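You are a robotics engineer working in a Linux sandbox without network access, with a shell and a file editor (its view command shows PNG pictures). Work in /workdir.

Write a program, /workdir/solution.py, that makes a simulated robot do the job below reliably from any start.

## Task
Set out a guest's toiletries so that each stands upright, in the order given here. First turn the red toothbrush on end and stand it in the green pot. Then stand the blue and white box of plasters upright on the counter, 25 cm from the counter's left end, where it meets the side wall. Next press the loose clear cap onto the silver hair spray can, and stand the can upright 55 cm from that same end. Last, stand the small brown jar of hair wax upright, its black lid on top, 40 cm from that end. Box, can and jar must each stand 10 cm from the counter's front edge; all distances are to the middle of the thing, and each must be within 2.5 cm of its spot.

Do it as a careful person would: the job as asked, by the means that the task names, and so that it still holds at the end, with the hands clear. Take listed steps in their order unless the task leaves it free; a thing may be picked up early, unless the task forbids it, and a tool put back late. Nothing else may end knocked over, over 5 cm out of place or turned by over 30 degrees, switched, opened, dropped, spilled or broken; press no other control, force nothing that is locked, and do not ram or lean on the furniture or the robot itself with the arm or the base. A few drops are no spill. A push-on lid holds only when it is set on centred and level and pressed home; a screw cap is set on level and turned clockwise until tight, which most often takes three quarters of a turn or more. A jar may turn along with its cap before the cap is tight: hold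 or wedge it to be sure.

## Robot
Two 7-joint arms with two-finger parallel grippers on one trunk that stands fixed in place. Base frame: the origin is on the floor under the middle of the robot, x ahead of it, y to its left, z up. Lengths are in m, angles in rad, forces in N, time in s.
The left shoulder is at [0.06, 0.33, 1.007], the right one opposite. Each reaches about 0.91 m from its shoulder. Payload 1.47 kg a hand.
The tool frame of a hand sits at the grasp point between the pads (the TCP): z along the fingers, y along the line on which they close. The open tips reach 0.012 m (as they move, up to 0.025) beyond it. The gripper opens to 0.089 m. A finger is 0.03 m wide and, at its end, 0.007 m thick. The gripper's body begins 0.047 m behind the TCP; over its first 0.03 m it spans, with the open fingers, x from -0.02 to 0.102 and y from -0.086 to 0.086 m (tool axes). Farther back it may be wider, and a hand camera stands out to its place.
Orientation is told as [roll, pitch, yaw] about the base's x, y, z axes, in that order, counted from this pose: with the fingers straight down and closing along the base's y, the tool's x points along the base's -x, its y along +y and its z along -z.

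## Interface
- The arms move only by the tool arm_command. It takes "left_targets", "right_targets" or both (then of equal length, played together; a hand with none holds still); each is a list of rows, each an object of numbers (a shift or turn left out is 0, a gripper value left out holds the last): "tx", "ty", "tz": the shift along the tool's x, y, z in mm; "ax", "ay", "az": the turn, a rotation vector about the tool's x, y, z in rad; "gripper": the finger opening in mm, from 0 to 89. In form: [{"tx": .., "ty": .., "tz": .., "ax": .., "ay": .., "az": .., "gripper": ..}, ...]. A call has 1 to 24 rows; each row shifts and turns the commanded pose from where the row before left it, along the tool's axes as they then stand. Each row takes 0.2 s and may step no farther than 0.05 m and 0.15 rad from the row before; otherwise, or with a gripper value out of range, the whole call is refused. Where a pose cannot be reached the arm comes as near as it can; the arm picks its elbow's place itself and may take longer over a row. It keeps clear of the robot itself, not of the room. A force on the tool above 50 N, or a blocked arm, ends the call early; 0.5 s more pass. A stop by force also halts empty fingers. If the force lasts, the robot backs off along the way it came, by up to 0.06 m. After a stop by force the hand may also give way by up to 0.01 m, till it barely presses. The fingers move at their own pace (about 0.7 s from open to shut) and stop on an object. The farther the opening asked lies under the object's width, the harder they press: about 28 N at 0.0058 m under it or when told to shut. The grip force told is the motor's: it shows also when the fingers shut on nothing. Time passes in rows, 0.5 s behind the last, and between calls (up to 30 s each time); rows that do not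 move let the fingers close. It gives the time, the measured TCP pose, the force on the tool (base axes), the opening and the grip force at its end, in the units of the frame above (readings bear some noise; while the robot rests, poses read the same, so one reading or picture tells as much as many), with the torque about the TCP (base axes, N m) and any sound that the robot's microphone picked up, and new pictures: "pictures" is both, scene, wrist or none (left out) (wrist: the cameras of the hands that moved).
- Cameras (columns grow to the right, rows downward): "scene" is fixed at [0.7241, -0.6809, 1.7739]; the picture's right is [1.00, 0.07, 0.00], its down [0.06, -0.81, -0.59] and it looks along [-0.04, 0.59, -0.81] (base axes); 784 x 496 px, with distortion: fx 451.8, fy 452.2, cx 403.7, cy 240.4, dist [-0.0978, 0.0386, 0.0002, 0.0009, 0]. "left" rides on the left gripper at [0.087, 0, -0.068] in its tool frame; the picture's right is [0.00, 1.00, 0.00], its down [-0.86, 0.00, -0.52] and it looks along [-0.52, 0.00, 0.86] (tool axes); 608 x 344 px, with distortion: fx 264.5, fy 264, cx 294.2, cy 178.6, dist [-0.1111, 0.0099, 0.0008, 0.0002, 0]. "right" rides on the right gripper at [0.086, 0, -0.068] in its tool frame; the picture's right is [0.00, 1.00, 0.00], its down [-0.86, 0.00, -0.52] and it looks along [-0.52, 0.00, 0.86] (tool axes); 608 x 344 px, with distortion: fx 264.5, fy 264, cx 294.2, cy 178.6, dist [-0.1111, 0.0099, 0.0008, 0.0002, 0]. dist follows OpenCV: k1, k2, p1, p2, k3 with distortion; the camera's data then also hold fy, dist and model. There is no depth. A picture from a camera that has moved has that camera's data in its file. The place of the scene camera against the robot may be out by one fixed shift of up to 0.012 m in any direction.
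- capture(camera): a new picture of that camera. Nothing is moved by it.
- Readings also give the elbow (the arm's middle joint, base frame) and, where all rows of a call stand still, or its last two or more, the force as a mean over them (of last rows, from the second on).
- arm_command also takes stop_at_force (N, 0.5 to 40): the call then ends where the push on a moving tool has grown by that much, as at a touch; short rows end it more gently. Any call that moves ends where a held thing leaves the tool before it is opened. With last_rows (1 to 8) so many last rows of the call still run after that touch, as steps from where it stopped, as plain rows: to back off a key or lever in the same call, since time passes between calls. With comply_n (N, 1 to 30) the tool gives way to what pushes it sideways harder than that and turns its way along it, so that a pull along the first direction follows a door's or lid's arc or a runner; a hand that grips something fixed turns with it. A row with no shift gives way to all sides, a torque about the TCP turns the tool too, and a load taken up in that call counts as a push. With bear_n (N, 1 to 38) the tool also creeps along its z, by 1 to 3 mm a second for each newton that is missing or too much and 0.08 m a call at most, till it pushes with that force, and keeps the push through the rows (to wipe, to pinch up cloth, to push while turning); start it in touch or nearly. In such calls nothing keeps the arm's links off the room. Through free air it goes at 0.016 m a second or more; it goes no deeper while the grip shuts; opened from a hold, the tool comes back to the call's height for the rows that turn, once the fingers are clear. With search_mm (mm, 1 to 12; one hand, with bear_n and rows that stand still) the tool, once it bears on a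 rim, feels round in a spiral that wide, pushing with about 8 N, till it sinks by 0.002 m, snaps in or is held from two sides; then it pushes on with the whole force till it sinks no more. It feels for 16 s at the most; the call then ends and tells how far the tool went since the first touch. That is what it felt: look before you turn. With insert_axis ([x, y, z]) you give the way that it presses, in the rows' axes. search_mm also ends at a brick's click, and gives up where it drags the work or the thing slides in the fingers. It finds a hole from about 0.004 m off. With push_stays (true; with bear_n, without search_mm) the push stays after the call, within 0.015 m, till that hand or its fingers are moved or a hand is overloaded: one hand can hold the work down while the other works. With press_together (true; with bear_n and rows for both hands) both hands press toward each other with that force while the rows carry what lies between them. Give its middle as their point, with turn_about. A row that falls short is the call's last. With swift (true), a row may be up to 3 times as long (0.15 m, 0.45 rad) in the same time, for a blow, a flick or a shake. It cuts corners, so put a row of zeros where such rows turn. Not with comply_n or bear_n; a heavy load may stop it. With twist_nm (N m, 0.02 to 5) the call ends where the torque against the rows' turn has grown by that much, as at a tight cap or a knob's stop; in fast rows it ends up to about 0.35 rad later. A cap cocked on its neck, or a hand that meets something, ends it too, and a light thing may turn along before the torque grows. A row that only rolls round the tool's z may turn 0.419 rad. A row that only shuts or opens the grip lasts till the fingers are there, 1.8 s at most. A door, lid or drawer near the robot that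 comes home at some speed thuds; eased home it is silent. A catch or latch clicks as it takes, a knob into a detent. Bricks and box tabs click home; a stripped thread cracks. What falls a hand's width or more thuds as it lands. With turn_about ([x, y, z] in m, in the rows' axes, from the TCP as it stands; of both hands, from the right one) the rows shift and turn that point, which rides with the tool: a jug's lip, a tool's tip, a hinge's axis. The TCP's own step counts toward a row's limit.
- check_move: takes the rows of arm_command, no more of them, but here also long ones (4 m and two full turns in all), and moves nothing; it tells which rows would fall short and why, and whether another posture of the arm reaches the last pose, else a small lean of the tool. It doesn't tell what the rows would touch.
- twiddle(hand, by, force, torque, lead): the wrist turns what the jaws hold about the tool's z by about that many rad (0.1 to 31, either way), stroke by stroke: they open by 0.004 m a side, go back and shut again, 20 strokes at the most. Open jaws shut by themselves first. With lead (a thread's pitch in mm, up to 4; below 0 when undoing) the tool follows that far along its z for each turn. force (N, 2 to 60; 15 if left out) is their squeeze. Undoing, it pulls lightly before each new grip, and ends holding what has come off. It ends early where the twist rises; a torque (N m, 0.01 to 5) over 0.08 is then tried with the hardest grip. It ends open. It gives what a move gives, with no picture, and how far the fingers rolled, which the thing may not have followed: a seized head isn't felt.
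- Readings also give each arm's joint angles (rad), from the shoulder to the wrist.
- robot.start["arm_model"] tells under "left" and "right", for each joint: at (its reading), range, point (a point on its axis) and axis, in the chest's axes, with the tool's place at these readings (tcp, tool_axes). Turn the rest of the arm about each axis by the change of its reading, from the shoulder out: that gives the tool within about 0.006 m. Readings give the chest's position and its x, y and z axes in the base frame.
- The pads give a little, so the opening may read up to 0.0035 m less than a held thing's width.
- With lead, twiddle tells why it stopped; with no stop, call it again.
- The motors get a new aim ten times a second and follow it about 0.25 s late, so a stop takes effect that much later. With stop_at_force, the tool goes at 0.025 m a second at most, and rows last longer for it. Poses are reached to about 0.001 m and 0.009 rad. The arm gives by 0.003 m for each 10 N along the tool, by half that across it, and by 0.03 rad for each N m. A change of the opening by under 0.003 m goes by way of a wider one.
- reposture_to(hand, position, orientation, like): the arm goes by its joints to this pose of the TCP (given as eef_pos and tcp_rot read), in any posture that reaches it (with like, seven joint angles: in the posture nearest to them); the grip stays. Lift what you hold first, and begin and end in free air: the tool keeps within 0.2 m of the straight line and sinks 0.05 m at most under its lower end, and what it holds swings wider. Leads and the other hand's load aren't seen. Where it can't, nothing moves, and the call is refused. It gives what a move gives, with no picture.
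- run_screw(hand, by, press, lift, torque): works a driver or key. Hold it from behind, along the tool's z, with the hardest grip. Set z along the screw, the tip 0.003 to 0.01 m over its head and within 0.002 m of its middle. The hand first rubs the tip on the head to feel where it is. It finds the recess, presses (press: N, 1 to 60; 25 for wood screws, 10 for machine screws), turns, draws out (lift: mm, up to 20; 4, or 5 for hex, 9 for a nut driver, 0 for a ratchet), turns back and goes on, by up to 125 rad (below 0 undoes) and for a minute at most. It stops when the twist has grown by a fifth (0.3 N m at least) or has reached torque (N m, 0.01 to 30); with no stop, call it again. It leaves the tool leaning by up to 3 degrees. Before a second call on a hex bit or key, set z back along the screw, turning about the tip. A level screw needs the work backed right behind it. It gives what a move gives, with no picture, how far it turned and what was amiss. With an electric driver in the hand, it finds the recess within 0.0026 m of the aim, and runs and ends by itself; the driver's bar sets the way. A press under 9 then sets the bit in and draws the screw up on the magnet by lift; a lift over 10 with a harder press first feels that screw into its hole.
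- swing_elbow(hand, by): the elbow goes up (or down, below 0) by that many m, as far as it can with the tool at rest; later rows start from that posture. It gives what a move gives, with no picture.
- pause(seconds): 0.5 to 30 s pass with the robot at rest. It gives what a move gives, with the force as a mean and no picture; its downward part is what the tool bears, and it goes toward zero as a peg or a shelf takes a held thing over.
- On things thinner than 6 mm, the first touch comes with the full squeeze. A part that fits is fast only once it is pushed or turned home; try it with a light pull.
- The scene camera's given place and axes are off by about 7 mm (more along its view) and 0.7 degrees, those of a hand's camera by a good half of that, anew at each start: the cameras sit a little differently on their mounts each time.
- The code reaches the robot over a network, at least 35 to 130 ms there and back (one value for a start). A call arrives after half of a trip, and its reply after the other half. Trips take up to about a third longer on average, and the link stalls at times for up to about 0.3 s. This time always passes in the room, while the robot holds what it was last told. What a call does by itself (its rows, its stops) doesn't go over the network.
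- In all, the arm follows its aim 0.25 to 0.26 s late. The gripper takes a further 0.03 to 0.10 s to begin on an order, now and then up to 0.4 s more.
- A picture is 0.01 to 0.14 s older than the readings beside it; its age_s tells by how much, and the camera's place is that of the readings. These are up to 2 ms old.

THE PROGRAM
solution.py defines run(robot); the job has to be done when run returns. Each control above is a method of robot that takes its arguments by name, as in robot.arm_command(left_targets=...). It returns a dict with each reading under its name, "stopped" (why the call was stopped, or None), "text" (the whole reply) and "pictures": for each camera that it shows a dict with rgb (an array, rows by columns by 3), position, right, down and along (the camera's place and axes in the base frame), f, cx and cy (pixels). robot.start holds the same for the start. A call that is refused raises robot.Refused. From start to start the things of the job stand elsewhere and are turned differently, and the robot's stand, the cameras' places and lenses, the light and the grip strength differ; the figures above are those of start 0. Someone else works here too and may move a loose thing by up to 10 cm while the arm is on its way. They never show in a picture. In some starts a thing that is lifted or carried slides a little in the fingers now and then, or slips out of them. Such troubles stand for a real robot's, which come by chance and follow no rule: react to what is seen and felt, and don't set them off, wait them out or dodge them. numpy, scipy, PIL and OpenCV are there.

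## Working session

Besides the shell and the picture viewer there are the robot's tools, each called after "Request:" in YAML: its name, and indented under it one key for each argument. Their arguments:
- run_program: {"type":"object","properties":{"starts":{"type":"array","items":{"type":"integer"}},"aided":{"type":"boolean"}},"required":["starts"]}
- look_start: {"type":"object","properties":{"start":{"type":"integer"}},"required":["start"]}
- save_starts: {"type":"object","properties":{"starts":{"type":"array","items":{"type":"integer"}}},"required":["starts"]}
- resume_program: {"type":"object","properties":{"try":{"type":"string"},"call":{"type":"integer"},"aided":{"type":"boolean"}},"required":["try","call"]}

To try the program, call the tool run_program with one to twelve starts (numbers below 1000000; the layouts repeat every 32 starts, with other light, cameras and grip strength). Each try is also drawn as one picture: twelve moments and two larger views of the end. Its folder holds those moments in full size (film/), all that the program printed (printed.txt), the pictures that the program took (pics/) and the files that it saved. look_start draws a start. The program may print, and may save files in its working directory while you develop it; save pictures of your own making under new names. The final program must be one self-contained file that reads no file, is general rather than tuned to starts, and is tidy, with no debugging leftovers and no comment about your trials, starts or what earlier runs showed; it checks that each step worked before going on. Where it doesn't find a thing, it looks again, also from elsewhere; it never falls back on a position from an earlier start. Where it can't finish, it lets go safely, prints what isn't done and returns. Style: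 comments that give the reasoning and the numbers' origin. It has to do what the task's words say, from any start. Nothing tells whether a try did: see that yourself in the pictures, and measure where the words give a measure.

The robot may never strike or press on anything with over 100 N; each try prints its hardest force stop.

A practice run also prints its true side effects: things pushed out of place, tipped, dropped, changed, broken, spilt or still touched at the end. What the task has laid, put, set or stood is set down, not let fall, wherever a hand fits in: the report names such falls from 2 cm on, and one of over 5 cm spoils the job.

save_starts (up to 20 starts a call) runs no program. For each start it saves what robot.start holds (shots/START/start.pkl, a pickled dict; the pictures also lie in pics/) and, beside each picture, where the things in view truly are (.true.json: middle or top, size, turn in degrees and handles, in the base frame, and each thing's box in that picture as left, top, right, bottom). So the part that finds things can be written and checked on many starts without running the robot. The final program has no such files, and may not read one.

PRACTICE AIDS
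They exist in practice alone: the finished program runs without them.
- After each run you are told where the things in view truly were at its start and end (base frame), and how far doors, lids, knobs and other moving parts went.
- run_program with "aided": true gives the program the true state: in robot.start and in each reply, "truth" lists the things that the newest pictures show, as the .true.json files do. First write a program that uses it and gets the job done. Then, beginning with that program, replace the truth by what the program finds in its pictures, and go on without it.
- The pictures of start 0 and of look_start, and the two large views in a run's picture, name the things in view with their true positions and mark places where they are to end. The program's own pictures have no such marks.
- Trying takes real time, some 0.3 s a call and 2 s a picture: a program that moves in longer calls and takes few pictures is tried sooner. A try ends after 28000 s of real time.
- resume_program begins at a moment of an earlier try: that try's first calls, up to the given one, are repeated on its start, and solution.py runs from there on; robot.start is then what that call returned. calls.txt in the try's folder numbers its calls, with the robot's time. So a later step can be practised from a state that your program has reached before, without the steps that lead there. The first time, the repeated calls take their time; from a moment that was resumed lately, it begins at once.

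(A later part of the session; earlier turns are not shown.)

```bash
cd /workdir; sed -n 1,700p solution.py
```

```text
"""Set out a guest's toiletries: toothbrush, box of plasters, hair spray, hair wax."""
from dataclasses import dataclass, replace
from itertools import product

import cv2
import numpy as np
from scipy.spatial.transform import Rotation

# ---------------------------------------------------------------------------
# The job and the things (metres, radians, newtons; base frame)
# ---------------------------------------------------------------------------

# The spots, from the task.
FROM_EDGE = 0.10
FROM_WALL = {"box": 0.25, "capped can": 0.55, "jar": 0.40}

COUNTER_Z = 0.816                   # height of the counter top
UP = np.array([0.0, 0.0, 1.0])
LYING = (-np.pi / 2, np.pi / 2)     # turns that lay a standing thing down

# Half sizes along each thing's own axes; its z points up when it stands as it should.
HALF = {
    "brush": (0.007, 0.007, 0.095),
    "handle": (0.007, 0.007, 0.095),    # the brush again, as it is known while its head is in the hand
    "pot": (0.039, 0.039, 0.050),
    "box": (0.036, 0.013, 0.0525),
    "can": (0.023, 0.023, 0.1025),      # with the spray button
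    "capped can": (0.026, 0.026, 0.1055),
    "cap": (0.026, 0.026, 0.030),
    "jar": (0.028, 0.028, 0.036),       # with the lid
}
POT_FLOOR = 0.006     # thickness of the pot's bottom
CAP_SEAT = 0.151      # height of the cap's rim over the can's foot once it is home


def unit(v):
    return v / np.maximum(np.linalg.norm(v, axis=-1, keepdims=True), 1e-12)


def wrap(angle):
    return (angle + np.pi) % (2 * np.pi) - np.pi


def turn(axis, angle):
    """Rotation matrices about the x (0), y (1) or z (2) axis, for any shape of angle."""
    angle = np.asarray(angle, float)
    i, j = (axis + 1) % 3, (axis + 2) % 3
    out = np.zeros(angle.shape + (3, 3))
    out[..., axis, axis] = 1
    out[..., i, i] = out[..., j, j] = np.cos(angle)
    out[..., j, i] = np.sin(angle)
    out[..., i, j] = -np.sin(angle)
    return out


def apply(rot, v):
    return (rot @ np.asarray(v, float)[..., None])[..., 0]


def transposed(rot):
    return np.swapaxes(rot, -1, -2)


# A hand's pose is [x, y, z, heading, tilt, roll]. With the fingers straight down, the
# heading is the side on which the camera rides. A tilt swings the fingers toward the
# heading and leaves the closing line level; a roll leans the hand along that line.
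X, Y, Z, HEADING, TILT, ROLL = range(6)


def tool_axes(pose):
    pose = np.asarray(pose, float)
    return (turn(2, pose[..., HEADING]) @ turn(0, pose[..., ROLL]) @ turn(1, -pose[..., TILT])
            @ np.diag([1.0, -1.0, -1.0]))


def pose_from(position, axes, heading_near):
    """The inverse of tool_axes; of the equal headings, the one nearest to heading_near."""
    heading, roll, pitch = Rotation.from_matrix(axes @ np.diag([1.0, -1.0, -1.0])).as_euler("ZXY")
    return np.r_[position, heading_near + wrap(heading - heading_near), -pitch, roll]


def lattice(*ranges):
    return np.stack(np.meshgrid(*ranges, indexing="ij"), -1).reshape(-1, len(ranges))


def raised(pose, by):
    return pose + np.multiply.outer(by, [0, 0, 1, 0, 0, 0])


@dataclass
class Thing:
    """A thing's middle and axes: in the base frame or, while it is held, in the tool's."""
    name: str
    centre: np.ndarray
    axes: np.ndarray

    @property
    def half(self):
        return np.array(HALF[self.name])

    @property
    def up(self):
        return self.axes[:, 2]

    @property
    def upright(self):
        return self.up[2] > 0.95

    def moved(self, position, axes):
        return replace(self, centre=position + axes @ self.centre, axes=axes @ self.axes)

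    def seen_from(self, position, axes):
        return replace(self, centre=axes.T @ (self.centre - position), axes=axes.T @ self.axes)

    def depth(self):
        """How far the lowest point lies under the middle."""
        down = np.abs(self.axes[2])
        if self.name == "box":
            return down @ self.half
        return np.hypot(down[0], down[1]) * self.half[0] + down[2] * self.half[2]

    def distance(self, points):
        """Signed distance of points (3, ...) from the thing, taken as a block or a cylinder."""
        local = np.tensordot(self.axes.T.astype(points.dtype), points, 1)
        x, y, z = (np.abs(row - shift) for row, shift in zip(local, (self.centre @ self.axes).tolist()))
        a, b, c = HALF[self.name]
        if self.name == "box":
            return block_distance(block_distance(x - a, y - b), z - c)
        return block_distance(np.sqrt(x * x + y * y) - a, z - c)

    def balls(self):
        """Balls (x, y, z, radius) that fill the thing, for the clearance while it is carried."""
        a, radius, c = self.half
        along = np.linspace(-1, 1, int(c / 0.015) + 2) * (c - radius)
        across = np.linspace(-1, 1, 4) * (a - radius) if self.name == "box" else [0.0]
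        balls = [(x, 0, z, radius) for x in across for z in along]
        if self.name == "box":
            balls += [(x * a, y * radius, z * c, 0) for x, y, z in product((-1, 1), repeat=3)]
        else:
            balls += [(radius * np.cos(k), radius * np.sin(k), z, 0)
                      for k in np.arange(6) * np.pi / 3 for z in (-c, c)]
        balls = np.array(balls)
        return np.c_[self.centre + balls[:, :3] @ self.axes.T, balls[:, 3]]


def block_distance(a, b):
    """Signed distance from a corner, given how far points lie outside its two faces."""
    return np.where((a > 0) & (b > 0), np.sqrt(a * a + b * b), np.maximum(a, b))


def standing(name, xy, yaw=0.0):
    return Thing(name, np.r_[xy[0], xy[1], COUNTER_Z + HALF[name][2]], turn(2, yaw))


def resting(name, axes):
    """A thing that rests on the counter with these axes, as yet at no place in particular."""
    thing = Thing(name, np.zeros(3), axes)
    return replace(thing, centre=(COUNTER_Z + thing.depth()) * UP)


def settled(thing):
    """A thing that is let go on the counter comes to rest on its lowest side."""
    k = np.argmax(np.abs(thing.axes[2]))
    righting, _ = Rotation.align_vectors([UP], [thing.axes[:, k] * np.sign(thing.axes[2, k])])
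    return resting(thing.name, righting.as_matrix() @ thing.axes).moved(thing.centre * [1, 1, 0], np.eye(3))


@dataclass
class Counter:
    """The front left corner of the counter top and the way its depth runs."""
    corner: np.ndarray
    yaw: float

    def place(self, from_edge, from_wall):
        return self.corner + apply(turn(2, self.yaw)[:2, :2], np.stack([from_edge, -from_wall], -1))

    def measure(self, points):
        """Distances of points (2 or 3, ...) from the front edge and from the side wall."""
        x, y = points[0] - float(self.corner[0]), points[1] - float(self.corner[1])
        cos, sin = float(np.cos(self.yaw)), float(np.sin(self.yaw))
        return cos * x + sin * y, sin * x - cos * y

    def top_distance(self, points):
        """Distance from the top; the margin of 0.03 in front takes in the cupboard handles."""
        from_edge, _ = self.measure(points)
        return block_distance(-0.03 - from_edge, points[2] - COUNTER_Z)

    def room_distance(self, points):
        """Distance from the side wall and from the rows of other things at the back."""
        from_edge, from_wall = self.measure(points)
        height = points[2] - COUNTER_Z
        nearest = from_wall
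        # Their front (from the edge), their two ends (from the wall) and their height: nail brush
        # and sponge; scrubbing brush; bottles, soap and tap; the back wall.
        for front, left, right, top in ((0.315, 0.36, 0.58, 0.04), (0.46, 0, 0.58, 0.10),
                                        (0.52, 0, 2.0, 0.32), (0.62, 0, 2.0, 2.0)):
            beside = np.maximum(front - from_edge, np.abs(from_wall - (left + right) / 2) - (right - left) / 2)
            nearest = np.minimum(nearest, block_distance(beside, height - top))
        return nearest


# ---------------------------------------------------------------------------
# The arms: a model to plan with, and the means to move
# ---------------------------------------------------------------------------

OPEN = 0.089
FINGER_HALF_WIDTH = 0.015
FINGER_BALLS = 16       # the first so many balls of hand_balls are the fingers


def tip_reach(gap):
    """How far the tips reach beyond the TCP; they move on an arc as the fingers shut."""
    return np.interp(gap, [0.0, 0.04, 0.065, OPEN], [0.0245, 0.024, 0.020, 0.012])


def lowest_tip(tilt, gap):
    """How far the lowest corner of the fingers lies under the TCP."""
    return tip_reach(gap) * np.cos(tilt) + FINGER_HALF_WIDTH * np.abs(np.sin(tilt))


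def hand_balls(gap):
    """Balls (x, y, z, radius) in the tool frame that cover the hand, measured on the gripper."""
    tip, inner = tip_reach(gap), gap / 2
    knuckle_y, knuckle_z = 0.054 + 0.36 * gap, -0.056 - (0.024 - tip)
    balls = [(x, s * (inner + r), tip - back, r) for s in (-1, 1) for x in (-0.009, 0.009)
             for back, r in ((0.004, 0.005), (0.017, 0.0075), (0.030, 0.0075), (0.043, 0.0075))]
    for s in (-1, 1):
        balls += [(0, s * (knuckle_y - 0.009), knuckle_z, 0.011),
                  (0, s * (knuckle_y + inner) / 2, (knuckle_z + tip - 0.045) / 2, 0.011),
                  (-0.010, s * 0.040, -0.060, 0.014), (0.018, s * 0.040, -0.060, 0.014),
                  (0.004, s * 0.024, -0.076, 0.029), (0, s * 0.018, -0.108, 0.035),
                  (0, s * 0.016, -0.136, 0.038)]
    balls += [(0, 0, z, 0.044) for z in (-0.17, -0.21, -0.25)]
    balls += [(0.093, 0, -0.080, 0.022), (0.060, 0, -0.108, 0.012)]   # the camera and its strut
    balls += [(-0.038, 0, -0.100, 0.027)]                             # the block opposite it
    return np.array(balls)


class Arm:
    """Kinematics from robot.start["arm_model"], for many postures at once."""

    # The links as balls: between which joints, how far along, how far aside along the elbow's axis
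    # and outward along the wrist's, radius. The elbow's housing reaches 0.11 to the side, and the
    # forearm bows out by 0.09 to carry the wrist; the rest is a margin.
    LINKS = np.array([(3, 3, 0.0, 0.05, 0, 0.087), (3, 3, 0.0, -0.05, 0, 0.087),
                      (3, 5, 0.3, 0, 0, 0.075), (3, 5, 0.55, 0, 0, 0.065), (3, 5, 0.78, 0, 0.03, 0.075),
                      (5, 5, 0.0, 0, 0.045, 0.062), (5, 5, 0.0, 0, 0, 0.070),
                      (5, 6, 0.4, 0, 0, 0.055), (6, 7, -0.65, 0, 0, 0.062)])

    def __init__(self, model, chest_position, chest_axes):
        chest = np.array(chest_axes).T
        self.zero = np.array(model["at"])
        self.limits = np.array(model["range"])
        self.points = np.array(model["point"] + [model["tcp"]]) @ chest.T + chest_position
        self.axes = unit(np.array(model["axis"]) @ chest.T)
        self.tool = chest @ np.array(model["tool_axes"]).T
        self.skew = np.array([np.cross(np.eye(3), axis) for axis in self.axes])

    def forward(self, joints):
        """Joint points followed by the TCP, joint axes, and the tool's axes."""
        rot = np.broadcast_to(np.eye(3), (len(joints), 3, 3))
        points, axes = [np.broadcast_to(self.points[0], (len(joints), 3))], []
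        for i, skew in enumerate(self.skew):
            angle = (joints[:, i] - self.zero[i])[:, None, None]
            axes.append(rot @ self.axes[i])
            rot = rot @ (np.eye(3) + np.sin(angle) * skew + (1 - np.cos(angle)) * (skew @ skew))
            points.append(points[-1] + rot @ (self.points[i + 1] - self.points[i]))
        return np.stack(points, 1), np.stack(axes, 1), rot @ self.tool

    def link_balls(self, points):
        shoulder, upper, elbow, wrist, flange, tcp = (points[..., k, :] for k in (0, 2, 3, 5, 6, 7))
        elbow_axis = unit(np.cross(upper - shoulder, elbow - upper))
        wrist_axis = unit(np.cross(flange - wrist, tcp - flange)) * np.sign(self.points[0, Y])
        centres = [points[..., int(a), :] * (1 - along) + points[..., int(b), :] * along
                   + aside * elbow_axis + outward * wrist_axis for a, b, along, aside, outward, _ in self.LINKS]
        return np.stack(centres, -2), self.LINKS[:, 5]

    def follow(self, joints, paths):
        """Postures along paths of poses. The robot takes the least joint motion at each step,
        and so does this. Returns postures, joint points and the miss at each step."""
        joints = np.broadcast_to(joints, (len(paths), 7))
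        postures, all_points, misses = [], [], []
        points, axes, rot = self.forward(joints)
        for poses in np.swapaxes(paths, 0, 1):
            wanted = tool_axes(poses)
            for last in (False, False, True):
                off = wanted @ transposed(rot)
                error = np.c_[poses[:, :3] - points[:, 7],
                              (off - transposed(off))[:, [2, 0, 1], [1, 2, 0]] / 2]
                if last:
                    break
                jac = np.concatenate([np.cross(axes, points[:, 7:] - points[:, :7]), axes], 2)
                gram = transposed(jac) @ jac + 1e-5 * np.eye(6)
                joints = joints + np.clip((jac @ np.linalg.solve(gram, error[..., None]))[..., 0], -0.5, 0.5)
                points, axes, rot = self.forward(joints)
            postures.append(joints)
            all_points.append(points)
            misses.append(np.linalg.norm(error * [1, 1, 1, 0.2, 0.2, 0.2], axis=1))
        return np.stack(postures, 1), np.stack(all_points, 1), np.stack(misses, 1)


def subdivide(routes, step, angle):
    """Poses along routes (..., waypoints, 6), in steps no longer than step and angle."""
    pieces = [routes[..., :1, :]]
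    for k in range(routes.shape[-2] - 1):
        begin, leg = routes[..., k:k + 1, :], routes[..., k + 1:k + 2, :] - routes[..., k:k + 1, :]
        # The three angles' axes are at right angles or nearly so.
        count = max(np.linalg.norm(leg[..., :3], axis=-1).max() / step,
                    np.linalg.norm(leg[..., 3:], axis=-1).max() / angle)
        count = int(np.ceil(count - 1e-6))
        pieces.append(begin + leg * (np.arange(1, count + 1) / max(count, 1))[:, None])
    return np.concatenate(pieces, -2)


class Hand:
    """One arm of the robot, moved through poses."""

    def __init__(self, robot, side, readings):
        self.robot, self.side, self.readings = robot, side, readings
        self.arm = Arm(robot.start["arm_model"][side], readings["chest position"], readings["chest axes"])
        self.shoulder = self.arm.points[0]
        self.pose = pose_from(*self.measured(), np.pi)   # the commanded pose, which rows build on
        self.held = None        # the thing between the fingers, in the tool frame
        self.width = 0.0        # the opening at which the fingers took hold of it
        self.mount = None       # the camera's place, once it is calibrated

    def read(self, what):
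        return np.array(self.readings[f"{self.side}_{what}"])

    def measured(self):
        """Position and axes of the tool as read."""
        axes = Rotation.from_euler("xyz", self.read("tcp_rot")).as_matrix() @ np.diag([-1.0, 1.0, -1.0])
< truncated lines 333-435 >
...are costed at once and the cheapest is taken
# ---------------------------------------------------------------------------

LEAST_CLEARANCE = 0.004     # twice what the calibrated cameras err by
EASY_CLEARANCE = 0.035      # more room than this earns nothing
LIFT = 0.015                # a thing rides this high over the counter, so a slip does little harm
HOVER = 0.03                # the tips wait this high over a thing for the last look
OVER_ALL = COUNTER_Z + 0.26  # with the TCP this high, the tips clear the capped can
HEADINGS = np.radians(np.arange(-180, 180, 15))


def carried_points(poses, balls):
    """Centres (3, ball, ...) of balls given in the tool frame, at any shape of poses."""
    axes = np.moveaxis(tool_axes(poses), (-1, -2), (0, 1)).astype(np.float32)
    points = np.swapaxes(np.tensordot(balls[:, :3].astype(np.float32), axes, 1), 0, 1)
    return points + np.moveaxis(poses[..., :3], -1, 0)[:, None].astype(np.float32)


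def least(distances, radii):
    """The least clearance of any ball, from the distances (ball, ...) of their centres."""
    return (distances - radii.astype(np.float32).reshape((-1,) + (1,) * (distances.ndim - 1))).min(0)


class Scene:
    """What a hand has to keep clear of. Its fingers may come close to the things in near.
    A plan for later is made with a reserve, so that it still works when its time comes."""

    def __init__(self, counter, things, other, near=(), reserve=False):
        self.counter, self.things, self.near = counter, list(things), near
        self.margin = 0.003 * reserve
        # The robot swings its elbow about once a joint nears its end, so 0.12 rad are kept in hand.
        self.joint_margin = 0.12 + 0.12 * reserve
        position, axes = other.measured()
        links, radii = other.arm.link_balls(other.arm.forward(other.joints[None])[0][0])
        self.other = (np.vstack([links, position - 0.06 * axes[:, 2], position - 0.17 * axes[:, 2]]),
                      np.r_[radii, 0.12, 0.08])

    def hand_clearance(self, poses, gap):
        balls = hand_balls(gap)
        points = carried_points(poses, balls)
        room = self.counter.room_distance(points)
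        # The fingers' height over the counter is set by the grasp itself.
        body = points[:, FINGER_BALLS:]
        close = self.counter.top_distance(body)
        for thing in self.things:
            if thing.name in self.near:
                close = np.minimum(close, thing.distance(body) + 0.01)
            else:
                room = np.minimum(room, thing.distance(points))
        return np.minimum(least(room, balls[:, 3]), least(close, balls[FINGER_BALLS:, 3])) - self.margin

    def load_clearance(self, poses, held):
        """The held thing's distance from other things, and its height over the counter."""
        balls = held.balls()
        points = carried_points(poses, balls)
        room = self.counter.room_distance(points)
        for thing in self.things:
            room = np.minimum(room, thing.distance(points))
        return least(room, balls[:, 3]) - self.margin, least(points[2], balls[:, 3]) - COUNTER_Z

    def arm_clearances(self, arm, joint_points):
        """Those of the elbow, of the other links, and of the whole from the other arm. They are
        kept apart so that being tight in one respect is no excuse for the others."""
        centres, radii = arm.link_balls(joint_points)
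        points = np.moveaxis(centres, (-1, -2), (0, 1))
        room = np.minimum(self.counter.room_distance(points), self.counter.top_distance(points))
        for thing in self.things:
            room = np.minimum(room, thing.distance(points))
        # Toward the other arm, the hand counts as two more balls.
        points = np.concatenate([points, np.moveaxis(joint_points[..., 6:, :], (-1, -2), (0, 1))], 1)
        apart = np.inf
        for centre, radius in zip(*self.other):
            apart = np.minimum(apart, np.sqrt(sum((row - c) ** 2 for row, c in zip(points, centre))) - radius)
        return np.array([least(room[:2], radii[:2]), least(room[2:], radii[2:]),
                         least(apart, np.r_[radii, 0.08, 0.08])]) - 3 * self.margin


def tightness(clearance, begins_tight=True):
    """Cost of the clearances along paths. A path that begins too tight may not lose room again."""
    so_far = np.maximum.accumulate(clearance, axis=-1)
    needed = np.minimum(LEAST_CLEARANCE, so_far - 0.002) if begins_tight else LEAST_CLEARANCE
    lack = np.clip(1 - clearance / EASY_CLEARANCE, 0, None) ** 2
    return np.where((clearance < needed).any(-1), np.inf, 3 * lack.max(-1) + 3 * lack.mean(-1))


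def swing_clearance(scene, paths, brush):
    """Held off its middle, the brush may swing between the pads until it hangs or its foot meets
    the counter. This is its clearance along paths, had it swung so far or less at some point."""
    length = brush.half[2] - brush.centre @ brush.up
    steepest = np.arcsin(np.clip((paths[..., Z] - COUNTER_Z) / length, 0, 1))
    slope = np.arcsin(np.clip(apply(tool_axes(paths), brush.up)[..., Z], -1, 1))
    swing = np.sign(brush.up[0]) * np.maximum.accumulate(np.clip(steepest - slope, 0, None), axis=1)
    swung = np.tile(paths, (3, 1, 1, 1))
    swung[..., TILT] += np.multiply.outer([1 / 3, 2 / 3, 1], swing)
    return scene.load_clearance(swung, brush)[0].min(0)


def shape_cost(scene, routes, gap, held=None):
    """Cost of routes for the hand and its load alone: room, length and, if laden, height."""
    paths = subdivide(routes, 0.025, 0.25)
    legs = np.diff(routes, axis=1)
    cost = np.linalg.norm(legs[..., :3], axis=-1).sum(1) + 0.1 * np.abs(legs[..., 3:]).sum((1, 2))
    cost += tightness(scene.hand_clearance(paths, gap))
    tips = paths[:, 1:, Z] - lowest_tip(paths[:, 1:, TILT], gap)
    cost[tips.min(1) < COUNTER_Z - 0.001] = np.inf
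    if held is not None:
        room, height = scene.load_clearance(paths, held)
        from_edge, _ = scene.counter.measure(carried_points(paths, held.centre[None])[:, 0])
        too_low = height < np.minimum(0.006, np.minimum(height[:, :1], height[:, -1:]) - 0.002)
        # Should it slip out, it is to fall from low down and to topple onto the counter, not off it.
        cost += tightness(room) + 6 * height.mean(1) + 30 * np.clip(0.03 + held.half[2] - from_edge, 0, None).mean(1)
        if held.name == "brush":
            cost += 4 * np.clip(1 - swing_clearance(scene, paths, held) / 0.02, 0, 2).max(1)
        cost[too_low.any(1)] = np.inf
    return cost


def arm_cost(scene, arm, joints, routes):
    """Cost of routes for the arm: reach, joint limits and room. Also the postures at their ends."""
    postures, points, misses = arm.follow(joints, subdivide(routes, 0.04, 0.2))
    spare = np.minimum(postures - arm.limits[:, 0], arm.limits[:, 1] - postures)
    # The elbow is stretched out at 0.4, and close to that it gains hardly any reach.
    spare[..., 3] = np.minimum(spare[..., 3], 0.7 * (postures[..., 3] - 0.43))
    # With the upper arm upright and joint 3 at a right angle, the elbow jumps to the side.
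    spare[..., 1] = np.minimum(spare[..., 1], np.hypot(postures[..., 1], np.cos(postures[..., 2])) - 0.35)
    spare = spare.min(-1)
    jumps = np.abs(np.diff(postures, axis=1, prepend=postures[:, :1])).max((1, 2))
    cramped = np.clip(0.5 - spare, 0, None)
    cost = tightness(scene.arm_clearances(arm, points)).sum(0) + 2 * cramped[:, -1] + 2 * cramped.max(1) + jumps
    needed = np.minimum(scene.joint_margin, spare[:, :1] - 0.02)
    bad = (misses.max(1) > 0.004) | (jumps > 0.6) | (spare < needed).any(1)
    return np.where(bad, np.inf, cost), postures[:, -1]


def rank_routes(scene, hand, joints, routes, cost, gap, held=None, tails=None):
    """Feasible routes as (cost, index, end posture), cheapest first. The arm must also
    manage the tails, which are further waypoints where the load meets its support."""
    order = np.argsort(cost)
    order = order[np.isfinite(cost[order])]
    ranked = []
    for first in range(0, len(order), 200):
        batch = order[first:first + 200]
        total = cost[batch] + shape_cost(scene, routes[batch], gap, held)
        batch, total = batch[np.isfinite(total)], total[np.isfinite(total)]
        if len(batch):
            whole = routes[batch] if tails is None else np.concatenate([routes[batch], tails[batch]], 1)
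            extra, ends = arm_cost(scene, hand.arm, joints, whole)
            ranked += [entry for entry in zip(total + extra, batch, ends) if np.isfinite(entry[0])]
        # Costs only add up, so candidates that are dear from the outset cannot win any more.
        if ranked and (first >= 600 or cost[order[first:first + 201][-1]] > min(r[0] for r in ranked) - 1.0):
            break
    return sorted(ranked, key=lambda entry: entry[0])


def unwound(hand, joints, pose, goals):
    """The goals with their headings turned by whole turns to keep joint 7 within its range."""
    def bearing(p):
        return np.arctan2(p[..., Y] - hand.shoulder[1], p[..., X] - hand.shoulder[0])
    # Joint 7 reads about the heading counted from the arm's bearing; the arms are mirror images.
    now = joints[6] * (1 if hand.side == "left" else -1)
    now += wrap(pose[HEADING] - bearing(pose) - now)
    goals = goals.copy()
    goals[:, HEADING] = (pose[HEADING] + wrap(goals[:, HEADING] - bearing(goals)) - now
                         + bearing(goals) - bearing(pose))
    return goals


def arches(pose, goals, heights):
    """Routes from a pose to each goal that rise to a height, cross over and sink.
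    Returns them with the index of each one's goal."""
    routes, index = [], []
    for height in heights:
        rise, cross = np.tile(pose, (len(goals), 1)), goals.copy()
        rise[:, Z] = np.maximum(pose[Z], height)
        cross[:, Z] = np.maximum(goals[:, Z], height)
        routes.append(np.stack([np.tile(pose, (len(goals), 1)), rise, cross, goals], 1))
        index.append(np.arange(len(goals)))
    return np.concatenate(routes), np.concatenate(index)


def detours(pose, goals, count=800):
    """Routes by way of two scattered poses, for an arm that cannot rise straight from where it is."""
    scatter = np.random.default_rng(0)
    index = scatter.integers(len(goals), size=count)
    first, second = scatter.uniform(-1, 1, (2, count, 6)) * [0.09, 0.09, 0.06, 0.5, 0.5, 0]
    first = raised(pose + first * scatter.uniform(0.3, 1, (count, 1)), 0.04)
    second += first + scatter.uniform(0.2, 0.8, (count, 1)) * (goals[index] - first)
    cross = goals[index]
    second[:, Z], cross[:, Z] = np.maximum([second[:, Z], cross[:, Z]], OVER_ALL)
    return np.stack([np.tile(pose, (count, 1)), first, second, cross, goals[index]], 1), index


def plan_travel(scene, hand, goals, cost, gap, tails=None):
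    """Ways for an empty hand to any of the goals: (cost, goal's index, route, end posture).
    It goes over everything if it can, since things may be moved while it is on its way."""
    wound = unwound(hand, hand.joints, hand.pose, goals)
    for routes, index in (arches(hand.pose, wound, [OVER_ALL, OVER_ALL + 0.06]),
                          arches(hand.pose, wound, [COUNTER_Z, COUNTER_Z + 0.16]),
                          detours(hand.pose, wound)):
        ends = None if tails is None else (tails + (wound - goals)[:, None])[index]
        ranked = rank_routes(scene, hand, hand.joints, routes, cost[index], gap, tails=ends)
        if ranked:
            return [(total, index[i], routes[i], end) for total, i, end in ranked]
    return []


def withdrawn(poses, held):
    """Where the open hand goes from a thing that it has set down: straight up, or back along
    the fingers if the thing stands far above them."""
    axes = tool_axes(poses)
    tall = apply(axes, held.centre)[..., Z] + held.half[2] * np.abs(apply(axes, held.up)[..., Z]) > 0.04
    away = np.where(tall[..., None], -0.07 * axes[..., 2], 0.06 * UP)
    return poses + np.concatenate([away, 0 * away], -1)


def plan_carry(scene, hand, joints, pose, held, gap, ends, cost, rise, near=()):
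    """The best way to carry a held thing to rise above any of the end poses, or None.
    Returns (cost, route, end pose). On the way down the fingers may come close to near."""
    ends = unwound(hand, joints, pose, ends)
    descent = subdivide(np.stack([raised(ends, rise), ends, withdrawn(ends, held)], 1), 0.02, 1)
    scene.near, kept = near, scene.near
    cost = cost + tightness(scene.hand_clearance(descent, min(gap + 0.025, OPEN)), begins_tight=False)
    scene.near = kept
    cost += tightness(scene.load_clearance(raised(ends, rise)[:, None], held)[0], begins_tight=False)
    best = np.argsort(cost)[:24]
    best = best[np.isfinite(cost[best])]
    if not len(best):
        return None
    ends, cost = ends[best], cost[best]
    goals = raised(ends, rise)
    lifted = raised(pose, max(0.0, LIFT - scene.load_clearance(pose, held)[1]))
    routes, index = [], []
    way = goals[:, :2] - pose[:2]
    sideways = unit(way) @ [[0, 1], [-1, 0]]

    def add(first, middle, height, detour):
        """A route that leaves the middle waypoint for the goal at this height."""
        leaving, last = middle.copy(), goals.copy()
        leaving[:, Z], last[:, Z] = height, np.maximum(goals[:, Z], height)
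        routes.append(np.stack(np.broadcast_arrays(pose, first, middle, leaving, last, goals), 1))
        index.append(np.c_[np.arange(len(goals)), np.full(len(goals), detour)])

    # The middle waypoint lies part of the way along, perhaps to one side.
    for along, aside in product((0.0, 0.5), (0, -0.06, 0.06, -0.13, 0.13)):
        place = pose[:2] + along * way + aside * sideways
        # The thing gets there at the height of the lift or higher, with none, half or all of its turning done.
        for extra, turned in product((0, 0.04, 0.08, 0.13, 0.23), (0, 0.5, 1)):
            climb_first = turned == 0.5
            if climb_first and not extra or not (along or aside or turned):
                continue
            middle = lifted + turned * (goals - lifted)
            middle[:, :2], middle[:, Z] = place, lifted[Z] + extra
            add(raised(lifted, extra * climb_first), middle, middle[:, Z], 6 * abs(aside) + 6 * extra)
        # The brush is best turned on end with its foot just over the counter, where it cannot swing far.
        for turned in (0, 0.5, 1) if "pot" in near else ():
            middle = raised(ends, LIFT)
            middle[:, :2], middle[:, HEADING] = place, pose[HEADING] + turned * (ends[:, HEADING] - pose[HEADING])
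            add(raised(lifted, 0.025), middle, goals[:, Z], 6 * abs(aside))
    routes, (index, detour) = np.concatenate(routes), np.concatenate(index).T
    index = index.astype(int)
    tails = np.stack([ends, withdrawn(ends, held)], 1)[index]
    ranked = rank_routes(scene, hand, joints, routes, cost[index] + detour, gap, held, tails)
    if not ranked:
        return None
    total, i, _ = ranked[0]
    return total, routes[i], ends[index[i]]
```

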